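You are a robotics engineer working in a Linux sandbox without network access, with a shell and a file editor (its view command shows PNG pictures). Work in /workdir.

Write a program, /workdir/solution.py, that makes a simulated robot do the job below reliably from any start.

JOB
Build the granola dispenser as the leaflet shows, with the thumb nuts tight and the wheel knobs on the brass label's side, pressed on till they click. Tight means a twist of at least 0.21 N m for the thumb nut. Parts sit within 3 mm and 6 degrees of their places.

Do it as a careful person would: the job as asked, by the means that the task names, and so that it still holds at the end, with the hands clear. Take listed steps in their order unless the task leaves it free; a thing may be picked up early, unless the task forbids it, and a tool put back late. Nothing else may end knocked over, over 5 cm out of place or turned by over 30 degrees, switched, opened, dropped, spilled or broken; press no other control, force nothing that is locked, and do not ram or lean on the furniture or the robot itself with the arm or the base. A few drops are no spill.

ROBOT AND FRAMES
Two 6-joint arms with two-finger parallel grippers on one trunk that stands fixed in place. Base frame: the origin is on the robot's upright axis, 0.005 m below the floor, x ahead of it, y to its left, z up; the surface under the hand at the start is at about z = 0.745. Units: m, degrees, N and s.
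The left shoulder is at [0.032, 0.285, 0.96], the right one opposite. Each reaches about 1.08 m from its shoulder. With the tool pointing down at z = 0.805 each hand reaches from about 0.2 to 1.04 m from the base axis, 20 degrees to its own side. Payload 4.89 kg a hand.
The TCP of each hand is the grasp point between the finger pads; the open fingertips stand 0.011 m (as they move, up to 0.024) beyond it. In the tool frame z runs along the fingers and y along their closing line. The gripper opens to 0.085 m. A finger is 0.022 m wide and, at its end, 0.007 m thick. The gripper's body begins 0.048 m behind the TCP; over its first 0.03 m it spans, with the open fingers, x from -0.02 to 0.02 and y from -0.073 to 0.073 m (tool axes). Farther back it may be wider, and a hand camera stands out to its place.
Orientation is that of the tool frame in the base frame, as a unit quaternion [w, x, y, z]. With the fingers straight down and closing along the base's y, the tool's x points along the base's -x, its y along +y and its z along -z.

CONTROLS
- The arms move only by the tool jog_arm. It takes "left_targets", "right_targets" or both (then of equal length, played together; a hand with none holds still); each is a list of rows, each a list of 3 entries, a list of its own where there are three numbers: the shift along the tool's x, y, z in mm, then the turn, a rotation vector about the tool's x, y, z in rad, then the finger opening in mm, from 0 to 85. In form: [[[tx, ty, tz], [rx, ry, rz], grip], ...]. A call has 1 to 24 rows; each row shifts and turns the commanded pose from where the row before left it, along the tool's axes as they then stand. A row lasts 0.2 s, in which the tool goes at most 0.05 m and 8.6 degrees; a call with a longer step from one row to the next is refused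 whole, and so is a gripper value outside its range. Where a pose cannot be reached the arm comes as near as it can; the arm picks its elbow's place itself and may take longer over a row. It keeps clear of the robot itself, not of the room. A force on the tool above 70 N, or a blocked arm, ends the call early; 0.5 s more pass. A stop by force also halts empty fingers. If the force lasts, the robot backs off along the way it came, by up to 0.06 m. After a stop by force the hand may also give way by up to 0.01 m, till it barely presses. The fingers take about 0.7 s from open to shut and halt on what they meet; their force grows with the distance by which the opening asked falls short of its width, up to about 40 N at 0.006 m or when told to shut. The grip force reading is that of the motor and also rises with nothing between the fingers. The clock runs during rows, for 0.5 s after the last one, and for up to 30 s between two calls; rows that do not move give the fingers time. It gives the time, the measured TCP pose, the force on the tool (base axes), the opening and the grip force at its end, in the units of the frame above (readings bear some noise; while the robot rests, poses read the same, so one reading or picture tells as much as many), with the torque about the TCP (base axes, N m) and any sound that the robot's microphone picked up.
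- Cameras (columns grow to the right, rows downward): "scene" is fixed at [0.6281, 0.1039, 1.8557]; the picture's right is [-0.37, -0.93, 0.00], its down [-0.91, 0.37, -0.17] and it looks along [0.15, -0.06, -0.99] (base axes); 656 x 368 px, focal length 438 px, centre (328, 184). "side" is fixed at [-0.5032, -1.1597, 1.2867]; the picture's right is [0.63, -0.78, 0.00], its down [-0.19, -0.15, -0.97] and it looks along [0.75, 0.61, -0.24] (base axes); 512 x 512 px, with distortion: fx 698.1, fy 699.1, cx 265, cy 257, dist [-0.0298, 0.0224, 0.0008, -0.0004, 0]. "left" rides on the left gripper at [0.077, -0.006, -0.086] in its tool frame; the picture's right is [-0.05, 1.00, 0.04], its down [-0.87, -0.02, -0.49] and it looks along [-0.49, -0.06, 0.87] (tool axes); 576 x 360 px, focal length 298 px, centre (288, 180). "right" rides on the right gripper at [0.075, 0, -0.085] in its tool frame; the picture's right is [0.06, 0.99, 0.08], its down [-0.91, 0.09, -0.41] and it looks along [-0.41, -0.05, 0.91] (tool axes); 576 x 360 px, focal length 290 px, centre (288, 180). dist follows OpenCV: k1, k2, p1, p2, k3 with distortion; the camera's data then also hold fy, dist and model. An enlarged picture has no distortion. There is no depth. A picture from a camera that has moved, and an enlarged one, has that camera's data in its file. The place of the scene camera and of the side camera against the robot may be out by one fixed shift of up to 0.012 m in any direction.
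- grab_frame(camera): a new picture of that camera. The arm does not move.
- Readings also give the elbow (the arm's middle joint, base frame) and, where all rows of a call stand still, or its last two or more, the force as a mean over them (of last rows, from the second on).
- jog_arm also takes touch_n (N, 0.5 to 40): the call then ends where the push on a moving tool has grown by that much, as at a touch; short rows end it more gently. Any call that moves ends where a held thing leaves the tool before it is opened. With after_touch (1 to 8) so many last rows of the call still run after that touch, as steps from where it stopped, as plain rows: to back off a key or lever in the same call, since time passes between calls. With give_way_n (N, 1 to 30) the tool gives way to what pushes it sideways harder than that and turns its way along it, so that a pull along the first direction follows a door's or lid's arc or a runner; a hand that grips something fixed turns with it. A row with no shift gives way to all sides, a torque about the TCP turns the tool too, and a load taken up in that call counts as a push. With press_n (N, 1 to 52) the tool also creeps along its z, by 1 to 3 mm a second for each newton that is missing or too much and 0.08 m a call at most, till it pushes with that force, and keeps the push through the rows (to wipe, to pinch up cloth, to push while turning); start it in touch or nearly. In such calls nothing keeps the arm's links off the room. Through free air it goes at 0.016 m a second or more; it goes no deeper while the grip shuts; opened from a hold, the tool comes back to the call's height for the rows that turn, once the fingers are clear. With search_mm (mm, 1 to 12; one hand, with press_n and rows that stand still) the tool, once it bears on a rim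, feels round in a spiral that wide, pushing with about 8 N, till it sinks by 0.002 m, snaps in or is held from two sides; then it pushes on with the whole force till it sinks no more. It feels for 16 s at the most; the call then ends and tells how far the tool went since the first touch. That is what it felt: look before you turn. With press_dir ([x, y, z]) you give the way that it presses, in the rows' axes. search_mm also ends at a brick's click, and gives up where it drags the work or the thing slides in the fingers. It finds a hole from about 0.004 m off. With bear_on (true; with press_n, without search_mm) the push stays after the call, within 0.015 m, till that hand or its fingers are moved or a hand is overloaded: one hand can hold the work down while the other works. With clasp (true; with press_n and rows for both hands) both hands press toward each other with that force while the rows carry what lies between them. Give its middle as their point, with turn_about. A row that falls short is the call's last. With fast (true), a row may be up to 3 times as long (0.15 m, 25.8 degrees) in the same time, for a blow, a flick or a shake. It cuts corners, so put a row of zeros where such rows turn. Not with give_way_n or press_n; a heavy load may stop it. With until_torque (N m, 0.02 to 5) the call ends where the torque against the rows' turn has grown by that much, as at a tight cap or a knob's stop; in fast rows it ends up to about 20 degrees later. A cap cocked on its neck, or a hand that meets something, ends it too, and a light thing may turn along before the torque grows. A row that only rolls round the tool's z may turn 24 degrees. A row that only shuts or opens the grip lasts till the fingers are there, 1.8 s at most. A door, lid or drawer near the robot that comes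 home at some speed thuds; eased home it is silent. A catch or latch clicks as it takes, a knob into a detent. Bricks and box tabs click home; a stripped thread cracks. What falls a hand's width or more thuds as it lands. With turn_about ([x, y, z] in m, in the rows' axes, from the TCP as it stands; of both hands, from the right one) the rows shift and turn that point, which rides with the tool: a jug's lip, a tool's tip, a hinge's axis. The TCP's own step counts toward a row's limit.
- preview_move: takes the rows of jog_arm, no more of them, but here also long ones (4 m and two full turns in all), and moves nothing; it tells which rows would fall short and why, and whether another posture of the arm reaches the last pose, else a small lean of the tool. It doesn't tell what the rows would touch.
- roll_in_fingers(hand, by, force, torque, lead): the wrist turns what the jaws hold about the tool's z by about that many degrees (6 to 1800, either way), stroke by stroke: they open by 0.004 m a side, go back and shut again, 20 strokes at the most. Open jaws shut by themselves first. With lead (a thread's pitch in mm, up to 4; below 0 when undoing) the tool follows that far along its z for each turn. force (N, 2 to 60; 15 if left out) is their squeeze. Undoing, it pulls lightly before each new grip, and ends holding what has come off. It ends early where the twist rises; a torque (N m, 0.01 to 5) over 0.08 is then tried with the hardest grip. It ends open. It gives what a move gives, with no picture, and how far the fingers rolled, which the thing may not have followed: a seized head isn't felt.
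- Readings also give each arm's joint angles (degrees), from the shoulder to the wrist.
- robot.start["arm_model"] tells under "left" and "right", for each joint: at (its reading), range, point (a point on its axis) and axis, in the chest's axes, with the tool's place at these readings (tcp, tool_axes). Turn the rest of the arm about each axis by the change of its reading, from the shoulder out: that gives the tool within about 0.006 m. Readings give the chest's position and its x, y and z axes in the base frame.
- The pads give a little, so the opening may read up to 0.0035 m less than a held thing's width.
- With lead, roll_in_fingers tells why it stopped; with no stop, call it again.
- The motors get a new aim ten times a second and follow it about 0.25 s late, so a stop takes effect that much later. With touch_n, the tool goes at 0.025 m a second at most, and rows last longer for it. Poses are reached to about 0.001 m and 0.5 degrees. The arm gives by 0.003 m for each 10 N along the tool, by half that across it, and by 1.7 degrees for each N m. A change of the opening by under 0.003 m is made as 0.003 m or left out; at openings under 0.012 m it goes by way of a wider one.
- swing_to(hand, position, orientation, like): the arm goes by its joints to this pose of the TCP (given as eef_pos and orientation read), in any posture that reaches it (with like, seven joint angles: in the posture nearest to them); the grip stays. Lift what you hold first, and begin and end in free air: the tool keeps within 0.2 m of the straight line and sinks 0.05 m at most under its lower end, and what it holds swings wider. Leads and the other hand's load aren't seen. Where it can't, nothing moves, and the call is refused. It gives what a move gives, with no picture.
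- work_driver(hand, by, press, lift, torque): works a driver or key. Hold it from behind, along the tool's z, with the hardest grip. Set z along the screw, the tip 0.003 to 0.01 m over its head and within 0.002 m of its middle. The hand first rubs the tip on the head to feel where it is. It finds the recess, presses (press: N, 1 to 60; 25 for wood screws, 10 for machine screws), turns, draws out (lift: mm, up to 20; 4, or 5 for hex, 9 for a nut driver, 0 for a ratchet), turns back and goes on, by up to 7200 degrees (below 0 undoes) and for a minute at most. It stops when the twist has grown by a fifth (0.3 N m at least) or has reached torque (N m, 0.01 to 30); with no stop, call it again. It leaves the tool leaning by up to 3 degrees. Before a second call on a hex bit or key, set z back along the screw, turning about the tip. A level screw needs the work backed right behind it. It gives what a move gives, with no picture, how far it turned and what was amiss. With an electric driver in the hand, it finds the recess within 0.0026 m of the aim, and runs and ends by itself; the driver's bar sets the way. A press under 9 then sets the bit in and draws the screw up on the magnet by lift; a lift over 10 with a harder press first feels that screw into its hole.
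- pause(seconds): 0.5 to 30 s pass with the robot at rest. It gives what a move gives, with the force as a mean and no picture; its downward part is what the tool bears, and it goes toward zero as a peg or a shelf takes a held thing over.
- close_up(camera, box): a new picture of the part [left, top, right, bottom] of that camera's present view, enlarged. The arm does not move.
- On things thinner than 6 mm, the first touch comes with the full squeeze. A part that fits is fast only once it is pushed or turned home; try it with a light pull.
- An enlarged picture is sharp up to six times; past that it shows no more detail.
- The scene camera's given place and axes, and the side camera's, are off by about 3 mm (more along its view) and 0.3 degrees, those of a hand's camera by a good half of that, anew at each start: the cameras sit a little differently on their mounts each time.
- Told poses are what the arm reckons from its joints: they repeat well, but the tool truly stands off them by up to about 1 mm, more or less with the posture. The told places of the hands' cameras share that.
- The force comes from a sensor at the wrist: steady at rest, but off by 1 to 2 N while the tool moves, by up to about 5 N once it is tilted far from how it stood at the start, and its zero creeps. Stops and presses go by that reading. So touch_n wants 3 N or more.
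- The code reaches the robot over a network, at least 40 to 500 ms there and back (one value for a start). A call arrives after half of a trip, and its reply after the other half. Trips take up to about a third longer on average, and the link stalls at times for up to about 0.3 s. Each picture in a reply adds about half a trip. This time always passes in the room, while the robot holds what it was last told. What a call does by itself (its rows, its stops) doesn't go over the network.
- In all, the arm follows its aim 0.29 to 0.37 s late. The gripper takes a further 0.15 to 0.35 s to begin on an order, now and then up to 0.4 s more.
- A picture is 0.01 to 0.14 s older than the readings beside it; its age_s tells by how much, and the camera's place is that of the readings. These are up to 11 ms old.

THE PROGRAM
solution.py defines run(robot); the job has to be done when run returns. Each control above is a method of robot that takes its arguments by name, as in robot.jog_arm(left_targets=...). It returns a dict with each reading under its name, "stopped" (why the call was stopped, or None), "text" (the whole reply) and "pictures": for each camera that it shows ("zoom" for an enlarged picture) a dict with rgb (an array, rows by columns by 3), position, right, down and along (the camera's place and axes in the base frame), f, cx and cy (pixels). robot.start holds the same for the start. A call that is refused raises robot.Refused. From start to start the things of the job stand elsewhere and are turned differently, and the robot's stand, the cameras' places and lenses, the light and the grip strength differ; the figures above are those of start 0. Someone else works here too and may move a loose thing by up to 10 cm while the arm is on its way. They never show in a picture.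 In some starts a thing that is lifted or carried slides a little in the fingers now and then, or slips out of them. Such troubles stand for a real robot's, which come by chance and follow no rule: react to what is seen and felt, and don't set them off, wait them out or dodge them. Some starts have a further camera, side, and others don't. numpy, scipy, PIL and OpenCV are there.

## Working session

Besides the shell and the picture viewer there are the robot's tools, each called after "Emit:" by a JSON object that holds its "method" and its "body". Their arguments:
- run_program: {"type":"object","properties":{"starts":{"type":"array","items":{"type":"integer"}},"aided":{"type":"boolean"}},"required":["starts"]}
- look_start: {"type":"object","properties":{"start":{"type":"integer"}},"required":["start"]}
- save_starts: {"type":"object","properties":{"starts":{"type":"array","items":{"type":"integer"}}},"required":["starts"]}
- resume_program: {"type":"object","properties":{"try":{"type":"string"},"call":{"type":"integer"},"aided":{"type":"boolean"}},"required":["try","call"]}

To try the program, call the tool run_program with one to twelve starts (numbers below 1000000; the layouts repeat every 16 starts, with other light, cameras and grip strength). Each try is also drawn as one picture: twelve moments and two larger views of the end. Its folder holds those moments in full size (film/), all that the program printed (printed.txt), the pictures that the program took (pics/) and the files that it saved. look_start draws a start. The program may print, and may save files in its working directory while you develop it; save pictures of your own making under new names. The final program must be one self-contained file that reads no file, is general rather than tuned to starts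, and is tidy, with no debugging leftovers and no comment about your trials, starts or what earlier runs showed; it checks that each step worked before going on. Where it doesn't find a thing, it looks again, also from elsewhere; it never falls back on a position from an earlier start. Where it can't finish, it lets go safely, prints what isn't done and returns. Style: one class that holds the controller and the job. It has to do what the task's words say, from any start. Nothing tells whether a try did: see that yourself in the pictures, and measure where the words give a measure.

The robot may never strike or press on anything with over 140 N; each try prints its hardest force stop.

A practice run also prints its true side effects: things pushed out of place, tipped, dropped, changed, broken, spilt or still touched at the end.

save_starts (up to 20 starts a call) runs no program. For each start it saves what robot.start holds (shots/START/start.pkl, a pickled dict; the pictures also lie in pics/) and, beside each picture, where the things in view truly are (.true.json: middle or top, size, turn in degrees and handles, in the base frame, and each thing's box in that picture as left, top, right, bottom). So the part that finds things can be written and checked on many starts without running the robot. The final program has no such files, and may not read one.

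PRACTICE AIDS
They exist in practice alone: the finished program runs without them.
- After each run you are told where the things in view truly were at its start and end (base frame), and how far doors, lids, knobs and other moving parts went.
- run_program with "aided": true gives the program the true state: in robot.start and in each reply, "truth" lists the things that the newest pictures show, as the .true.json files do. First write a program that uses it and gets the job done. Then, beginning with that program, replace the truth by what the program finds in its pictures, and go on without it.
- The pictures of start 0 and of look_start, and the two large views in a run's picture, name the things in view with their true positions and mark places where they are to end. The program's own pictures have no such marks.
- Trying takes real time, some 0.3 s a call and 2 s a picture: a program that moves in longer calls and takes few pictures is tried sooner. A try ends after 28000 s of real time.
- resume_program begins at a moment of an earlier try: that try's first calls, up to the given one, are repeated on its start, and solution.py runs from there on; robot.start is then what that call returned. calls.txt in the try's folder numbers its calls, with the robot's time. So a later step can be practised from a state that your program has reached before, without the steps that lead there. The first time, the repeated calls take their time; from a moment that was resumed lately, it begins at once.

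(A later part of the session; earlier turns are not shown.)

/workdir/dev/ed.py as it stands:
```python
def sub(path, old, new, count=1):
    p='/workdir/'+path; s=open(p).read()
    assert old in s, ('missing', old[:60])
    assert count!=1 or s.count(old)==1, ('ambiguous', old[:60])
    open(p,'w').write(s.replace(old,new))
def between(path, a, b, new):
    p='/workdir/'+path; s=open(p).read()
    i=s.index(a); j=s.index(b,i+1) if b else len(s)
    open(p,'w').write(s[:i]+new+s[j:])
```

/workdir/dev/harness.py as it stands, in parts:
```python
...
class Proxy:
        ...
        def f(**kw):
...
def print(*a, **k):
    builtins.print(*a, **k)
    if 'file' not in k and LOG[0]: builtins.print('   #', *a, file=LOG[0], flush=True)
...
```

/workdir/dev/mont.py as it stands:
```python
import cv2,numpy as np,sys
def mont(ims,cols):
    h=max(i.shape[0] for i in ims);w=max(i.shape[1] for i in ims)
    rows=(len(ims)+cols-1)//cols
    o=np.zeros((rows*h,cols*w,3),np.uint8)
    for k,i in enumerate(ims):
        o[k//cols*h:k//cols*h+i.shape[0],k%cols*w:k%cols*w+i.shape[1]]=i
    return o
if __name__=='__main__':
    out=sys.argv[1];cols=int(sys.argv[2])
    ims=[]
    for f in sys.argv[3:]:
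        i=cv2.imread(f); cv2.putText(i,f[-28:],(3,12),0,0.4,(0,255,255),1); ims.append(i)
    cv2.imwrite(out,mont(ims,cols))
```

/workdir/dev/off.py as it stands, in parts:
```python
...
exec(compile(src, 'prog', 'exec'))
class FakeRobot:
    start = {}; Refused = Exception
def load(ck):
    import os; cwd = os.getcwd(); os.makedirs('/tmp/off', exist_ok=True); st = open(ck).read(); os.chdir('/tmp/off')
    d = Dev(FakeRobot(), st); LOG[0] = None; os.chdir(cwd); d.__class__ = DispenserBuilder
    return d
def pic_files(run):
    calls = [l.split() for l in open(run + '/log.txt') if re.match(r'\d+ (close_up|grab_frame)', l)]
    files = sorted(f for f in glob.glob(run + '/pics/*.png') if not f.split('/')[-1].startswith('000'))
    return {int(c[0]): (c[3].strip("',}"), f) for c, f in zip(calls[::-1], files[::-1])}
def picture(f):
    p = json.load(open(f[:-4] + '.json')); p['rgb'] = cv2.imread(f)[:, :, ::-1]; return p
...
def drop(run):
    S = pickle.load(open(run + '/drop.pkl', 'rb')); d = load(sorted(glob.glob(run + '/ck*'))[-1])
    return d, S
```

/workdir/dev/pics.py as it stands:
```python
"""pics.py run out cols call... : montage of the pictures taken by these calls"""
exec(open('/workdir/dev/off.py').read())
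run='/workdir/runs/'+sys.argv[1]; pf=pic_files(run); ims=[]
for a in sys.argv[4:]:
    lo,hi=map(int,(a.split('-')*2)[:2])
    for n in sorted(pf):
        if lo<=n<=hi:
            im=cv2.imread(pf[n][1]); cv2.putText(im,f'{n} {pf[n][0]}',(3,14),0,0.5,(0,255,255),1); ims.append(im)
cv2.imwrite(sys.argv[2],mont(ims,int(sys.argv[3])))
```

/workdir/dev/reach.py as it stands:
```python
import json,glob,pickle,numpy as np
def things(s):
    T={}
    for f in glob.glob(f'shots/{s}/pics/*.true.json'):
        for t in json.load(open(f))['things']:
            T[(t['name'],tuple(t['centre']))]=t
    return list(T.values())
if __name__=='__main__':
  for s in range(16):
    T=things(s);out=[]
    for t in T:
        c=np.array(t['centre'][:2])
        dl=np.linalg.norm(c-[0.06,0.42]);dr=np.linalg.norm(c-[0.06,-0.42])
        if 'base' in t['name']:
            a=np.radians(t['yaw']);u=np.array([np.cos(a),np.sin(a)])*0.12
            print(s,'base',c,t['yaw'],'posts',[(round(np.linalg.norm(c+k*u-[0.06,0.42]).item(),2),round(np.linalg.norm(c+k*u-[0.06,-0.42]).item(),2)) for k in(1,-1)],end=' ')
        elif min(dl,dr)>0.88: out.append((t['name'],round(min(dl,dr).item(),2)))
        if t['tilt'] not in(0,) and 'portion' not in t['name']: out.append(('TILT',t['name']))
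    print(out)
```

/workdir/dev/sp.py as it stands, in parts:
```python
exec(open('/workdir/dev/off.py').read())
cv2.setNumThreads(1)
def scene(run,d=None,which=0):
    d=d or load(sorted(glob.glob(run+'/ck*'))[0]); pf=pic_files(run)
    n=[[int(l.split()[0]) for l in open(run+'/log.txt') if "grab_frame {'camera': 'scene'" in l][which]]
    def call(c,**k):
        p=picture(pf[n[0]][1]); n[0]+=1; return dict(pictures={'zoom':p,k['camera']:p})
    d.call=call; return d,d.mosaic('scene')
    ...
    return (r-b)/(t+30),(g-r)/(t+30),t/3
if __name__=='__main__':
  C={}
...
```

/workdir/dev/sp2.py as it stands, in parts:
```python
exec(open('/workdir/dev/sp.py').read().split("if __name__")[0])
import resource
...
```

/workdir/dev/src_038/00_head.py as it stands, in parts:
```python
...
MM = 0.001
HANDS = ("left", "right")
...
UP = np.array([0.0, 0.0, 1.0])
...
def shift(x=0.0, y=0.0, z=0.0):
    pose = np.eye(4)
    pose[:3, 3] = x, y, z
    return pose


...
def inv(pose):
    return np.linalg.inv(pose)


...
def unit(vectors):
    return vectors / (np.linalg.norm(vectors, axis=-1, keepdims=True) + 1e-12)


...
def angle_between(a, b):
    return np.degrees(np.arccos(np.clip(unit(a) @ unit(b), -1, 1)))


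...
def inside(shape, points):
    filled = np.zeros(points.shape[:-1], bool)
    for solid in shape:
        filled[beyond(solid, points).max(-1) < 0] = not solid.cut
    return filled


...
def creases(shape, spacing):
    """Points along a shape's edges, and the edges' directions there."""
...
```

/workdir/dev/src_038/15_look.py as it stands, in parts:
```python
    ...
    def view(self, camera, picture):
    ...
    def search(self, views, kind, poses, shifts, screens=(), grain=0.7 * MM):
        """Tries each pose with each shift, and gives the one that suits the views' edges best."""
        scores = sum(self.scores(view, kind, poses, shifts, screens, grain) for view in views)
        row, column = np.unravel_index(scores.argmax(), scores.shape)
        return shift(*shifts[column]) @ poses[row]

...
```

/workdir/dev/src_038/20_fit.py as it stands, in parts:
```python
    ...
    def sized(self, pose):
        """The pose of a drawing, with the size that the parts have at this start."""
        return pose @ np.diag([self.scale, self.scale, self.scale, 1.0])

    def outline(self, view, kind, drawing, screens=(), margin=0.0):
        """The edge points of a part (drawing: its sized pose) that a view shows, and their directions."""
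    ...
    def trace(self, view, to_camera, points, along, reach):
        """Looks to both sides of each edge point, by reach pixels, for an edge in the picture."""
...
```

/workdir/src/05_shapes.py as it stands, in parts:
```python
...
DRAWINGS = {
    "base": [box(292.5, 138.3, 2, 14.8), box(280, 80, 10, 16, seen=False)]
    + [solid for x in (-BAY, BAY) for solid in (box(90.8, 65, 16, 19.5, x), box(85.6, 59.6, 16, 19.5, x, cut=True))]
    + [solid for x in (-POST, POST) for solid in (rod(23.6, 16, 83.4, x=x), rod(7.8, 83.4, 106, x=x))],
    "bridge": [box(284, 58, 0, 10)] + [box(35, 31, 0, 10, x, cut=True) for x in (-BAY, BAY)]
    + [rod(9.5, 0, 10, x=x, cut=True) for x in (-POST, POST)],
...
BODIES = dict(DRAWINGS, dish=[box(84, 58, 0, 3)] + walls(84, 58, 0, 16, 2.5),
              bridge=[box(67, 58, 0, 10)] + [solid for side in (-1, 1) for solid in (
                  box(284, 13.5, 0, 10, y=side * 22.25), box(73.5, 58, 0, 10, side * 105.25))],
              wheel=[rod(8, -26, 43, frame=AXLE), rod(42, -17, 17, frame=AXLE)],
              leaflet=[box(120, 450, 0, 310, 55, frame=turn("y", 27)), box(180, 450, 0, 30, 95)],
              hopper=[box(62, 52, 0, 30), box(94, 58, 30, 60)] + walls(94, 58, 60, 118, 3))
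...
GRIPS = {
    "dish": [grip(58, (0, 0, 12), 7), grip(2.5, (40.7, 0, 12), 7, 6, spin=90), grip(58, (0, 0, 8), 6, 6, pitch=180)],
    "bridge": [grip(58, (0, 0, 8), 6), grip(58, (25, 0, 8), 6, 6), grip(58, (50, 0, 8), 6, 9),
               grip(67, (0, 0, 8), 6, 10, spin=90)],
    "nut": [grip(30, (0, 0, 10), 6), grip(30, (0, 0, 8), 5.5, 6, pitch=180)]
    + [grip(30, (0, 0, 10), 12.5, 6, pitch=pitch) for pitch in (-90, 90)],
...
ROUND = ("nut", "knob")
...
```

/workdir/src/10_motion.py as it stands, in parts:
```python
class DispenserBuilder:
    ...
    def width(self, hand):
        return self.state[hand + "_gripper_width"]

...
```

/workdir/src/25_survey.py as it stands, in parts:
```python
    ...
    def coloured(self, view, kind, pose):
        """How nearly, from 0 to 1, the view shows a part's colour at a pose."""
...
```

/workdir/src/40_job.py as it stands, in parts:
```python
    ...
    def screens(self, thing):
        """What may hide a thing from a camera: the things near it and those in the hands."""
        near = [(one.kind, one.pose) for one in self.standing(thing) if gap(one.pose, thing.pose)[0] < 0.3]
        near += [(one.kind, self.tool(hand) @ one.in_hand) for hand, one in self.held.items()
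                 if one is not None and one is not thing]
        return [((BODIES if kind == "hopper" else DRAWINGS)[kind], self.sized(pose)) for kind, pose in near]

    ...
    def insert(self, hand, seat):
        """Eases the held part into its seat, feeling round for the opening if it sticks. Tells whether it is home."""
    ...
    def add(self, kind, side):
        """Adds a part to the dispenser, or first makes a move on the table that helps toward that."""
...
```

View /workdir/v/a.png

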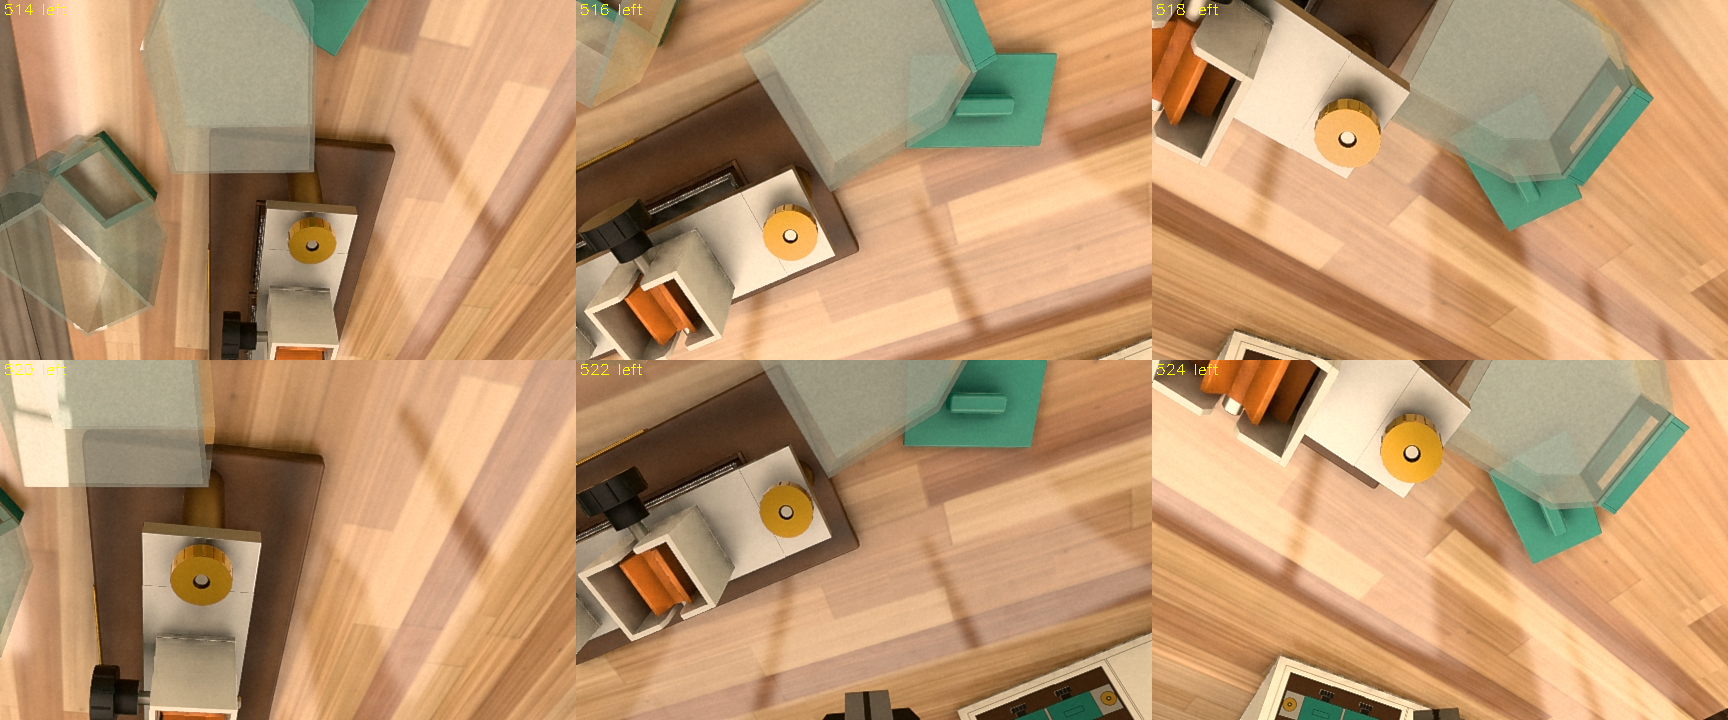

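```bash
cd /workdir && sed -n 851,872p runs/052_start129/log.txt | grep "close_up\|grab" | cut -c1-70; python3 dev/pics.py 052_start129 v/a.png 3 524-539; for f in runs/0[2-5]*/log.txt; do grep -h "# examined" $f; done | awk '{a[$3]=a[$3]" "$4} END{for(k in a) print k":"a[k]}' | python3 -c "
import sys
for l in sys.stdin:
    k,v=l.split(':'); v=sorted(int(float(x)) for x in v.split()); print(k,'n<30:',sum(x<30 for x in v),[x for x in v if x>=30])"; cat dev/sab.py
```

```text
526 close_up {'camera': 'right', 'box': [220, 77, 354, 160]}  4.30 tim
528 close_up {'camera': 'right', 'box': [205, 66, 370, 169]}  3.49 tim
530 close_up {'camera': 'right', 'box': [221, 75, 359, 162]}  4.14 tim
535 close_up {'camera': 'left', 'box': [211, 72, 355, 162]}  4.00 time
537 close_up {'camera': 'left', 'box': [202, 65, 372, 171]}  3.39 time
539 close_up {'camera': 'left', 'box': [221, 77, 356, 161]}  4.27 time
dish n<30: 8 [723, 726, 800, 830, 833, 848, 857, 864, 891, 898, 911]
chute n<30: 0 [559, 623, 628, 639, 656, 663, 680, 712, 758, 773, 799, 838]
hopper n<30: 1 [120, 121, 124, 125, 130, 138, 141, 142, 145, 156, 158, 192, 248, 306, 316, 635, 675, 678, 703, 797, 1130, 1136, 1267, 1300, 1307, 1367, 1455]
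wheel n<30: 1 [285, 455]
nut n<30: 24 [127, 166, 174, 177, 177, 177, 181, 186, 186, 187, 189]
lid n<30: 5 [361, 541, 559]
bridge n<30: 0 [1152, 1156, 1229, 1231, 1231, 1233, 1241, 1364, 1397, 1418, 1424]
knob n<30: 194 [77, 83, 88, 103, 155, 166, 168, 169, 169, 170, 171, 171, 172, 174, 176, 176, 177, 178, 181, 182, 184, 190, 197, 202, 203, 207, 230, 237, 243, 316]
class Full(Dev):
    def attempt(self, step, *a):
        ok = super().attempt(step, *a)
        note('STEP', step.__name__, a, ok, self.state['time_s'], 'cpu', round(time.process_time()))
        self.checkpoint(f'{step.__name__} {a}')
        return ok
import random
class Sab(Full):
    """test only: lets parts fall now and then"""
    def jog(self, hand, poses, still=0, **o):
        t = self.held[hand]; poses = list(poses)
        if t is not None and len(poses) >= 12 and not o and not hasattr(t, 'tried'):
            t.tried = True
            rng = random.Random(int(self.tool(hand)[0, 3] * 1e4))
            if rng.random() < {'nut': .8, 'knob': .8, 'dish': .5, 'lid': .5}.get(t.kind, 0):
                k = rng.randint(7, min(16, len(poses) - 3))
                super().jog(hand, poses[:k])
                self.held[hand] = None; self.opening[hand] = min(.085, self.width(hand) + .012)
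                super().jog(hand, poses[k:k + 3])
                t.pose, t.lost = self.tool(hand) @ t.in_hand, True
                raise RuntimeError(f'TEST drop {t.kind} {t.pose[2, 3] - self.table:.2f}')
        return super().jog(hand, poses, still, **o)
def run(robot):
    d = Sab(robot, STATE)
    if STATE:
        d.survey = d.read_label = lambda: True
        d.survey.__name__ = 'skip'
    d.build()
```

View /workdir/v/a.png

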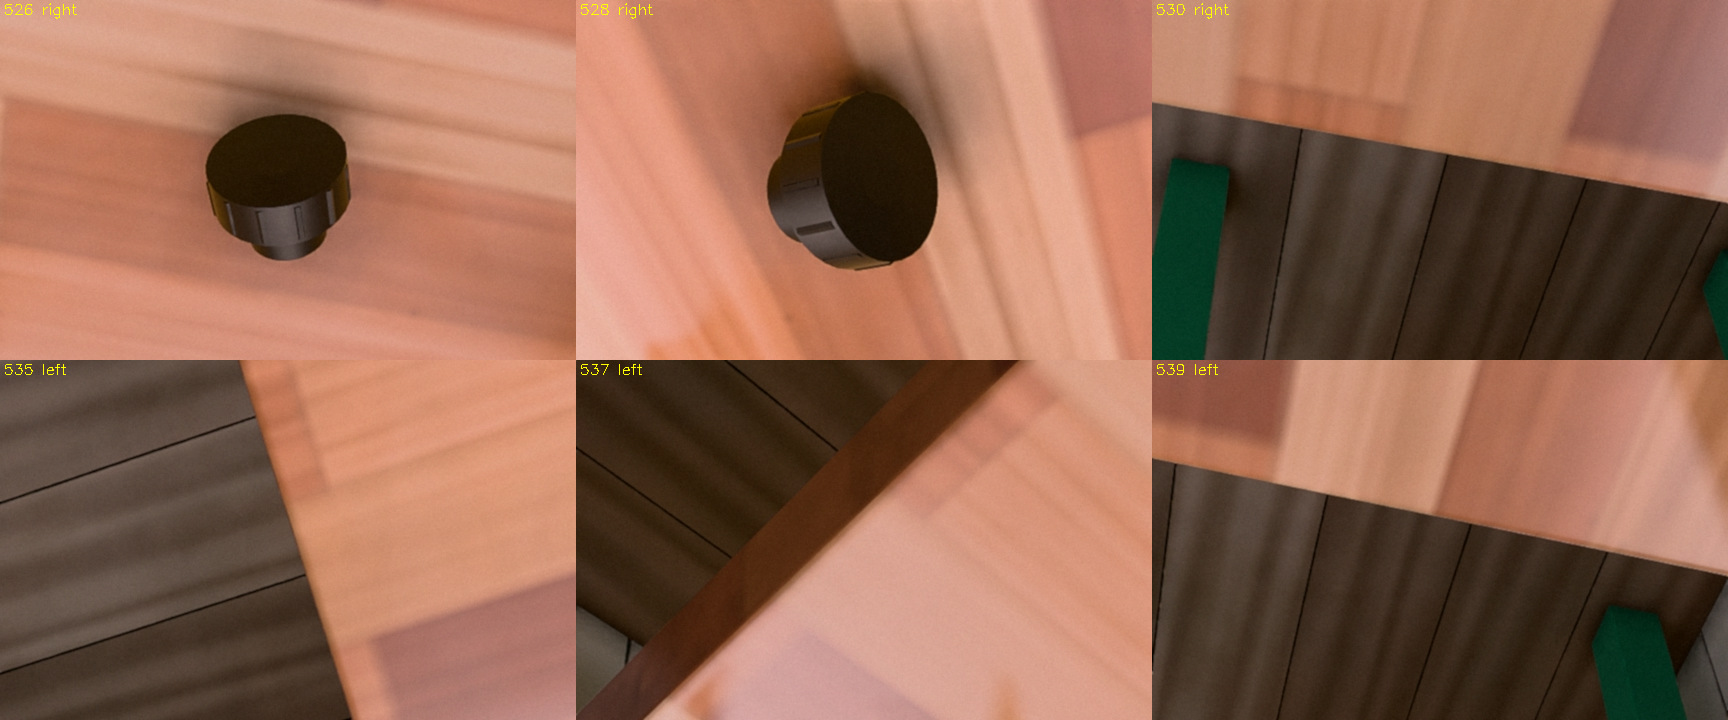

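```bash
cd /workdir && python3 - <<'E'
import sys; sys.path.insert(0,'dev')
from ed import *
sub('dev/off.py',"""files = sorted(f for f in glob.glob(run + '/pics/*.png') if not f.split('/')[-1].startswith('000'))""","""files = sorted((f for f in glob.glob(run + '/pics/*.png') if not f.split('/')[-1].startswith('000')), key=lambda f: int(f.split('/')[-1].split('_')[0]))""")
E
cat > dev/exs.py <<'E'
"""all logged examinations: evidence per point and colour"""
exec(open('/workdir/dev/off.py').read())
exec(open('/workdir/dev/sp.py').read().split("if __name__")[0])
def events(run):
    pf=pic_files(run); shots=[]; n=0; w={'left':.085,'right':.085}
    for l in open(run+'/log.txt'):
        m=re.match(r'(\d+) (\w+)',l)
        if m:
            n=int(m[1])
            if m[2] in('close_up','grab_frame'): shots.append(n)
            m=re.search(r' ([lr]) \[.* w([0-9.]+) g',l)
            if m: w['left' if m[1]=='l' else 'right']=float(m[2])
        m=re.search(r'# examined (\w+) (\S+) (\d) \[(.*)\|(.*)\]',l)
        if m and int(m[3])>1:
            P=shift(*np.array(m[4].split(),float)/1000); P[:3,:3]=Rotation.from_euler('xyz',np.array(m[5].split(),float),degrees=True).as_matrix()
            cks=[c for c in sorted(glob.glob(run+'/ck*')) if int(c[-8:-4])<n]
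            if cks: yield n,m[1],float(m[2]),P,[pf[s] for s in shots[-int(m[3]):]],cks[-1],dict(w)
if __name__=='__main__':
  rows=[]
  for run in sorted(glob.glob('/workdir/runs/02[89]_*')+glob.glob('/workdir/runs/0[3-9]*')):
    if not os.path.exists(run+'/log.txt'): continue
    seen=set()
    for n,k,ev,P,pics,ck,w in events(run):
        key=(k,*np.round(P[:3,3]*100).tolist())
        if ev<20 or key in seen: continue
        seen.add(key); d=load(ck)
        for h in HANDS: d.state[h+'_gripper_width']=w[h]
        d.things=[t for t in d.things if t.kind!=k or t.side is not None]
        V=[d.view(c,picture(f)) for c,f in pics]; th=SimpleNamespace(kind=k,pose=P)
        W=[d.trace(v,inv(v.pose)@d.sized(P),*d.outline(v,k,d.sized(P),d.screens(th)),1.5)[2] for v in V]
        rows.append((k,round(float(np.concatenate(W).mean()),2),f"{run[-12:].replace('_start','_').strip('/s')}@{n} ev{ev:.0f}/{len(d.edges[k][0])}={ev/len(d.edges[k][0]):.2f} t{angle_between(P[:3,2],UP):.0f}",' '.join(f'{x.mean():.2f}' for x in W).replace('0.','.'),'c %.2f'%max(d.coloured(v,k,P) for v in V)))
  for r in sorted(rows): builtins.print(*r)
E
python3 dev/exs.py
```

```text
Traceback (most recent call last):
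  File "/workdir/dev/exs.py", line 26, in <module>
    seen.add(key); d=load(ck)
                     ~~~~^^^^
  File "<string>", line 9, in load
  File "prog", line 1852, in __init__
AttributeError: Can't get attribute 'Refused' on <module '__main__' from '/workdir/dev/exs.py'>
```

```bash
cd /workdir && sed -i 's/^class FakeRobot:/class Refused(Exception): pass\nclass FakeRobot:/' dev/off.py && python3 dev/exs.py
```

```text
bridge 0.73 029_83@157 ev1152/1340=0.86 t0 .67 .76 .78 c 1.00
bridge 0.76 029_83@190 ev1233/1340=0.92 t0 .71 .77 .81 c 1.00
bridge 0.82 029_86@129 ev1397/1340=1.04 t1 .78 .87 .83 c 1.00
bridge 0.83 028_77@102 ev1418/1340=1.06 t0 .81 .88 .81 c 1.00
bridge 0.83 029_87@125 ev1364/1340=1.02 t0 .84 .86 .80 c 1.00
bridge 0.84 028_79@116 ev1424/1340=1.06 t1 .81 .83 .87 c 1.00
chute 0.67 052_128@225 ev628/1116=0.56 t1 .54 .78 .74 c 1.00
chute 0.7 029_90@305 ev623/1116=0.56 t90 .65 .77 .69 c 1.00
chute 0.72 029_90@227 ev656/1116=0.59 t89 .70 .75 .72 c 1.00
chute 0.73 033_102@232 ev712/1116=0.64 t0 .73 .75 .71 c 1.00
chute 0.74 029_84@259 ev799/1116=0.72 t0 .77 .75 .71 c 1.00
chute 0.76 052_115@222 ev680/1116=0.61 t1 .82 .78 .70 c 1.00
chute 0.77 029_85@223 ev758/1116=0.68 t0 .77 .79 .74 c 1.00
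chute 0.77 037_112@244 ev559/1116=0.50 t90 .77 .77 .78 c 1.00
chute 0.77 037_112@295 ev773/1116=0.69 t0 .76 .78 .77 c 1.00
chute 0.79 037_109@199 ev838/1116=0.75 t0 .78 .76 .82 c 1.00
dish 0.72 028_71@229 ev723/752=0.96 t0 .66 .72 .77 c 1.00
dish 0.72 052_129@87 ev726/752=0.97 t2 .76 .80 .62 c 1.00
dish 0.75 033_96@97 ev800/752=1.06 t1 .77 .81 .68 c 1.00
dish 0.78 029_84@75 ev833/752=1.11 t1 .76 .84 .74 c 1.00
dish 0.78 037_112@116 ev848/752=1.13 t1 .76 .80 .77 c 1.00
dish 0.79 033_93@92 ev830/752=1.10 t1 .77 .83 .77 c 1.00
dish 0.81 033_100@108 ev864/752=1.15 t1 .81 .83 .79 c 1.00
dish 0.81 037_108@88 ev857/752=1.14 t1 .76 .86 .80 c 1.00
dish 0.82 028_81@64 ev911/752=1.21 t0 .82 .85 .78 c 1.00
dish 0.84 028_81@153 ev891/752=1.18 t5 .81 .87 .84 c 1.00
hopper 0.31 052_127@270 ev138/1244=0.11 t90 .31 .38 .26 c 1.00
hopper 0.31 052_127@583 ev130/1244=0.10 t100 .48 .20 .22 c 0.23
hopper 0.32 052_127@518 ev120/1244=0.10 t97 .47 .23 .21 c 0.24
hopper 0.32 052_127@625 ev142/1244=0.11 t81 .34 .20 .40 c 0.12
hopper 0.33 052_127@524 ev141/1244=0.11 t82 .33 .22 .41 c 0.46
hopper 0.33 052_127@619 ev125/1244=0.10 t98 .45 .24 .25 c 0.20
hopper 0.34 052_127@560 ev156/1244=0.13 t94 .37 .36 .28 c 1.00
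hopper 0.36 052_127@553 ev192/1244=0.15 t76 .36 .26 .44 c 0.01
hopper 0.51 028_77@373 ev635/1244=0.51 t89 .55 .48 .49 c 1.00
hopper 0.52 029_82@594 ev678/1244=0.55 t83 .50 .53 .53 c 1.00
hopper 0.53 029_72@451 ev675/1244=0.54 t90 .52 .49 .56 c 1.00
hopper 0.53 029_87@370 ev703/1244=0.57 t89 .53 .50 .55 c 1.00
hopper 0.56 052_127@447 ev797/1244=0.64 t90 .57 .53 .59 c 1.00
hopper 0.62 029_82@633 ev1130/1244=0.91 t0 .60 .57 .69 c 1.00
hopper 0.67 052_127@486 ev1267/1244=1.02 t0 .64 .66 .71 c 1.00
hopper 0.68 028_77@404 ev1300/1244=1.05 t0 .65 .70 .68 c 1.00
hopper 0.68 029_87@424 ev1307/1244=1.05 t0 .65 .69 .70 c 1.00
hopper 0.69 033_97@526 ev1136/1244=0.91 t0 .69 .72 .68 c 1.00
hopper 0.7 029_72@490 ev1367/1244=1.10 t1 .70 .67 .73 c 1.00
knob 0.35 052_129@837 ev20/258=0.08 t61 .35 .19 .52 c 1.00
knob 0.37 052_129@1011 ev21/258=0.08 t62 .34 .22 .55 c 1.00
knob 0.38 052_129@1192 ev23/258=0.09 t63 .39 .21 .56 c 1.00
knob 0.68 052_129@393 ev243/258=0.94 t180 .79 .77 .48 c 1.00
knob 0.69 052_129@530 ev170/258=0.66 t60 .80 .83 .42 c 0.02
knob 0.72 052_129@503 ev155/258=0.60 t2 .85 .80 .51 c 1.00
knob 0.76 052_129@430 ev190/258=0.74 t89 .81 .80 .65 c 1.00
knob 0.76 052_129@467 ev207/258=0.80 t60 .68 .87 .72 c 0.32
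knob 0.77 033_97@352 ev237/258=0.92 t90 .70 .81 .84 c 1.00
knob 0.78 033_97@386 ev171/258=0.66 t2 .82 .83 .69 c 1.00
knob 0.8 037_113@355 ev316/258=1.22 t180 .81 .79 .79 c 1.00
knob 0.84 037_113@427 ev197/258=0.76 t0 .85 .82 .86 c 1.00
knob 0.85 037_113@391 ev230/258=0.89 t60 .83 .85 .89 c 1.00
knob 0.87 037_112@403 ev202/258=0.78 t0 .88 .85 .87 c 1.00
lid 0.72 028_78@459 ev361/904=0.40 t180 .67 .77 c 1.00
lid 0.73 033_97@580 ev559/904=0.62 t2 .73 .76 .70 c 1.00
lid 0.74 028_78@500 ev541/904=0.60 t1 .76 .76 .71 c 1.00
nut 0.58 029_82@254 ev166/226=0.73 t180 .58 .58 .56 c 1.00
nut 0.59 037_114@193 ev127/226=0.56 t0 .72 .69 .35 c 1.00
nut 0.68 037_114@288 ev177/226=0.78 t90 .69 .66 .68 c 1.00
nut 0.7 029_82@292 ev186/226=0.82 t90 .69 .67 .72 c 1.00
nut 0.74 037_105@219 ev174/226=0.77 t2 .77 .75 .70 c 1.00
nut 0.74 037_110@211 ev177/226=0.78 t0 .75 .74 .74 c 1.00
nut 0.74 037_114@327 ev177/226=0.78 t1 .76 .66 .79 c 1.00
nut 0.75 029_82@330 ev181/226=0.80 t0 .78 .68 .77 c 1.00
nut 0.76 037_114@233 ev187/226=0.83 t0 .78 .71 .80 c 1.00
nut 0.77 029_72@166 ev189/226=0.84 t1 .82 .80 .70 c 1.00
nut 0.77 037_105@252 ev186/226=0.82 t1 .81 .67 .81 c 1.00
wheel 0.68 052_129@319 ev285/544=0.52 t1 .73 .73 .59 c 1.00
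wheel 0.71 028_70@244 ev455/544=0.84 t1 .70 .78 .66 c 1.00
```

```bash
cd /workdir && python3 - <<'E'
import pickle,glob,collections
C=collections.defaultdict(list)
for f in sorted(glob.glob('runs/026_*/drop.pkl')):
    S=pickle.load(open(f,'rb'))
    for T,vs in S['looks']: C[T['name']].append(T['tilt'])
print(dict(C)); print(T)
E
cat dev/kall.sh dev/sall.sh; cat dev/kin.py; cat dev/ri.py
```

```text
{'thumb nut': [90, 90, 39, 0, 0, 180], 'crumb dish': [180, 10], 'granola chute': [174, 52, 90], 'portion wheel': [100, 90], 'hopper lid': [12, 0], 'wheel knob': [180, 0, 180, 180, 60, 0], 'granola hopper': [90, 90, 90]}
{'name': 'portion wheel', 'centre': [0.479, 1.118, 0.012], 'size': [0.041, 0.037, 0.068], 'yaw': 68.0, 'tilt': 90, 'foot_top_z': [-0.015, 0.039]}
cd /workdir; export OMP_NUM_THREADS=1; (timeout 570 python3 dev/kin.py "range(0,16,2)" > /tmp/k0 2>&1 & timeout 570 python3 dev/kin.py "range(1,16,2)" > /tmp/k1 2>&1; wait); cat /tmp/k0 /tmp/k1 | sort -n | sed 's/ 0.0 | 0.00 0.00//; s/|ma |/|/g'
cd /workdir; export OMP_NUM_THREADS=1
python3 dev/syn.py "list($1)[0::2]" > /tmp/s0 2>&1 & python3 dev/syn.py "list($1)[1::2]" > /tmp/s1 2>&1; wait
cat /tmp/s0 /tmp/s1 | sort -n > /tmp/sall; echo "$(grep -c ' ok ' /tmp/sall) of $(wc -l < /tmp/sall)"
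exec(open('/workdir/dev/off.py').read())
from reach import things
cv2.setNumThreads(1)
OUT=[]
def note(*a):
    if a[0]=='plan cost': OUT.append(f"{a[2][0]}{a[4]}:{a[1]:.1f}{'' if a[-1] else 'S'}")
    if a[0]=='move over' and not OUT[-1].endswith('S'): OUT.append(f'{a[3][0]}{a[5]}:{a[2]:.1f}M')
    if a[0]=='draw': OUT.append('DRAW '+a[1]+' %.3f>%.3f t%d'%a[2:])
def print(*a,**k): OUT.append('!!'+' '.join(map(str,a)))
class Kin(DispenserBuilder):
    def __init__(self,s):
        st=pickle.load(open(f'shots/{s}/start.pkl','rb')); r=FakeRobot(); r.start=st; r.Refused=KeyboardInterrupt
        self.P={}; self.J={}; self.W={h:0.085 for h in HANDS}; self.state=st
        for h in HANDS: self.P[h]=DispenserBuilder.tool(self,h); self.J[h]=DispenserBuilder.joints(self,h)
        super().__init__(r); self.from_truth(things(s)); self.rows=0; self.want=0
        self.bounds=ConvexHull(np.concatenate([carry(self.sized(t.pose),self.corners[t.kind]) for t in self.things])[:,:2]).equations
        L=SimpleNamespace(kind='leaflet',pose=None,side=None,lost=True); self.find(self.view('scene',st['pictures']['scene']),L); self.things.append(L); L.lost=False
    def tool(self,h): return self.P[h]
    def joints(self,h): return self.J[h]
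    def width(self,h): return self.W[h]
    def jog(self,h,poses,still=0,**o):
        for p in poses:
            j=arm_joints(h,p); self.rows+=1
            if j is None:
                if 'IK' not in OUT[-1:]: OUT.append('IK')
            else: self.J[h]=j
            self.P[h]=self.aim[h]=p
        self.W[h]=self.opening[h] or self.want
        if self.opening[h]==0.055: self.clicks+=1; self.W[h]=0.08
        return dict(stopped=None,text='')
    def pick(self,t,g): self.want=g.hold.width; super().pick(t,g)
    def look_at(self,h,t,*a):
        lens=self.lenses[h]
        v=SimpleNamespace(pose=self.tool(h)@self.mount[h],f=lens['f'],centre=np.array([lens['cx'],lens['cy']]),size=np.array([576,360]),screens=[(finger_screen(self.width(h)),self.tool(h))])
        n=len(self.outline(v,t.kind,self.sized(t.pose),self.screens(t))[0])
        if n<45: OUT.append(f'({t.kind} {n}pts)')
        return True
    def look_in_hand(self,h): pass
    def insert(self,h,seat): self.advance(h,seat,self.short(h,seat)); return True
    slip_on=work_down=insert
    def screw_on(self,h,seat):
        self.insert(h,seat); j=self.J[h].copy(); m=1
        for a in range(-170,171,20):
            j[5]=a; b=arm_balls(h,j,0.04)[32:]; m=min(m,self.room_around(b,self.standing()))
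        if m<0.03: OUT.append('sweep %.3f'%m)
        return True
    def set_down(self,h,pose):
        t=self.held[h]; self.travel(h,shift(z=0.025)@pose@inv(t.in_hand)); self.advance(h,shift(),0.025); self.release(h,pose)
if __name__=='__main__':
  for s in eval(sys.argv[1]):
    k=Kin(s); t0=time.time(); OUT.clear()
    for h in HANDS: k.park(h)
    for st in k.steps():
        if not st[0].startswith('sec'): OUT.append('|'+st[0].replace('first ','')[:2])
        try:
            for _ in range(4):
                if st[1](*st[2:]): break
            else: OUT.append('LOOP'); break
        except RuntimeError as e: OUT.append('FAIL '+str(e)); break
    builtins.print(s,' '.join(OUT),'rows',k.rows,'t',round(time.time()-t0),flush=True)
exec(open('/workdir/dev/off.py').read())
cv2.setNumThreads(1)
def note(*a): pass
k=sys.argv[1]; rng=np.random.default_rng(1)
for run in sys.argv[2:]:
  d=load(sorted(glob.glob(f'runs/024_start{run}/ck*'))[{'knob':12,'dish':1}.get(k,5)])
  for rest in list(d.rests(k))[-2:]:
    if rest[2,2]>.9: continue
    for t in d.loose(k):
        P=t.pose; t.pose=shift(*P[:3,3])@turn('z',rng.uniform(0,360))@rest; t0=time.time(); s=[]
        for i in range(4):
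            pl=d.cheapest(d.rightings(t),1)
            if not pl: s.append('NONE'); break
            p=pl[0]; a=round(angle_between(p.leave.pose[:3,2],UP)); s.append(f"{p.take.hand[0]}{p.take.hold.tilt}/{p.take.hold.cost:.0f}>{a}:{p.cost:.1f}")
            t.pose=shift(z=-.004)@p.leave.pose
            if a==0 or (a==70 and k in('dish','lid')): break
        builtins.print(run,k,round(angle_between(rest[:3,2],UP)),P[:2,3],' '.join(s),'t',round(time.time()-t0),flush=True)
        t.pose=P
```

```bash
cd /workdir && cat > dev/stable.py <<'E'
exec(open('/workdir/dev/off.py').read())
import collections
rng=np.random.default_rng(0)
for k in GRIPS:
    sh=BODIES[k] if k=='hopper' else DRAWINGS[k]
    P=creases(sh,1.5*MM)[0]
    if k=='hopper': P=np.array([(a*x,b*y,z) for x,y,z in((30.5,25.5,0),(30.5,25.5,14),(47,29,45),(47,29,118)) for a in(-1,1) for b in(-1,1)])*MM
    G=rng.uniform(P.min(0),P.max(0),(60000,3)); com=G[inside(sh,G)].mean(0) if k!='hopper' else np.array([0,0,.06])
    P=P[ConvexHull(P).vertices]-com
    D=unit(rng.normal(size=(600,3)))
    for step in [.25]*3+[.1]*30+[.03]*40+[.01]*30:
        T=unit(D[:,None]+step*rng.normal(size=(len(D),12,3))*(np.arange(12)>0)[:,None]/1.7); h=(T@P.T).max(2); D=T[np.arange(len(D)),h.argmin(1)]
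    if k=='wheel': C=collections.Counter(int(round(np.degrees(np.arcsin(d[1]))/6)*6) for d in D)
    else: C=collections.Counter((int(round(angle_between(-d,UP)/6)*6),'' if k in ROUND or abs(d[2])>.98 else 'xy'[int(abs(d[0])>abs(d[1]))]) for d in D)
    builtins.print(k,[(a,round(n/6)) for a,n in C.most_common() if n>5])
E
python3 dev/stable.py
```

```text
dish [((0, ''), 51), ((180, ''), 37), ((90, 'x'), 10), ((90, 'y'), 3)]
bridge [((0, ''), 47), ((180, ''), 41), ((90, 'x'), 8)]
nut [((0, ''), 39), ((180, ''), 33), ((90, ''), 28)]
chute [((90, 'x'), 46), ((90, 'y'), 41), ((180, ''), 8), ((0, ''), 4)]
wheel [(0, 88), (60, 12)]
knob [((60, ''), 38), ((90, ''), 27), ((180, ''), 25), ((0, ''), 10)]
hopper [((90, 'x'), 57), ((90, 'y'), 27), ((180, ''), 10), ((0, ''), 5)]
lid [((0, ''), 50), ((144, 'x'), 30), ((180, ''), 20)]
```

```bash
cd /workdir && ls && ls src dev && wc -l src/*.py && cat dev/final.sh dev/mk.sh
```

```text
__pycache__
dev
pics
runs
shots
solution.py
src
src_v2
start0
v
dev:
br.py
bt.py
c1.py
ctx.sh
dims.py
dims2.py
drop.py
dz.py
ed.py
ex.py
ex2.py
exs.py
final.sh
final_038.py
fing.py
full.py
g.py
g1.py
g2.py
g3.py
g4.py
g5.py
g6.py
geo.py
gr.py
harness.py
hts.py
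ih.py
ins.py
j1.py
k2.py
kall.sh
kin.py
lay.pkl
lg.sh
lib0.py
me.py
mk.sh
mont.py
off.py
ortho.py
p1.py
p2.py
p3.py
p4.py
pics.py
probe0.py
r.py
reach.py
ri.py
rmap.py
sab.py
sall.sh
shares.py
sizes.py
sm.py
sp.py
sp2.py
src_033
src_034pre
src_037
src_038
stable.py
su.py
su2.py
syn.py
t.py
tr.py
tri.py

src:
00_head.py
03_arm.py
05_shapes.py
10_motion.py
15_look.py
20_fit.py
25_survey.py
30_plan.py
40_job.py
   187 src/00_head.py
    89 src/03_arm.py
   109 src/05_shapes.py
   215 src/10_motion.py
   233 src/15_look.py
    94 src/20_fit.py
   250 src/25_survey.py
   183 src/30_plan.py
   451 src/40_job.py
  1811 total
#!/bin/bash
cd /workdir; out=${1:-solution.py}
cat src/*.py | grep -v '^ *note(' > $out
printf '\n\ndef run(robot):\n    DispenserBuilder(robot).build()\n' >> $out
python3 -m py_compile $out && wc $out
#!/bin/bash
# usage: mk.sh script.py [checkpoint]
cd /workdir; cat src/*.py dev/harness.py > solution.py
if [ -n "$2" ]; then echo "STATE='$(cat $2)'" >> solution.py; else echo "STATE=None" >> solution.py; fi
cat $1 >> solution.py; python3 -m py_compile solution.py
```

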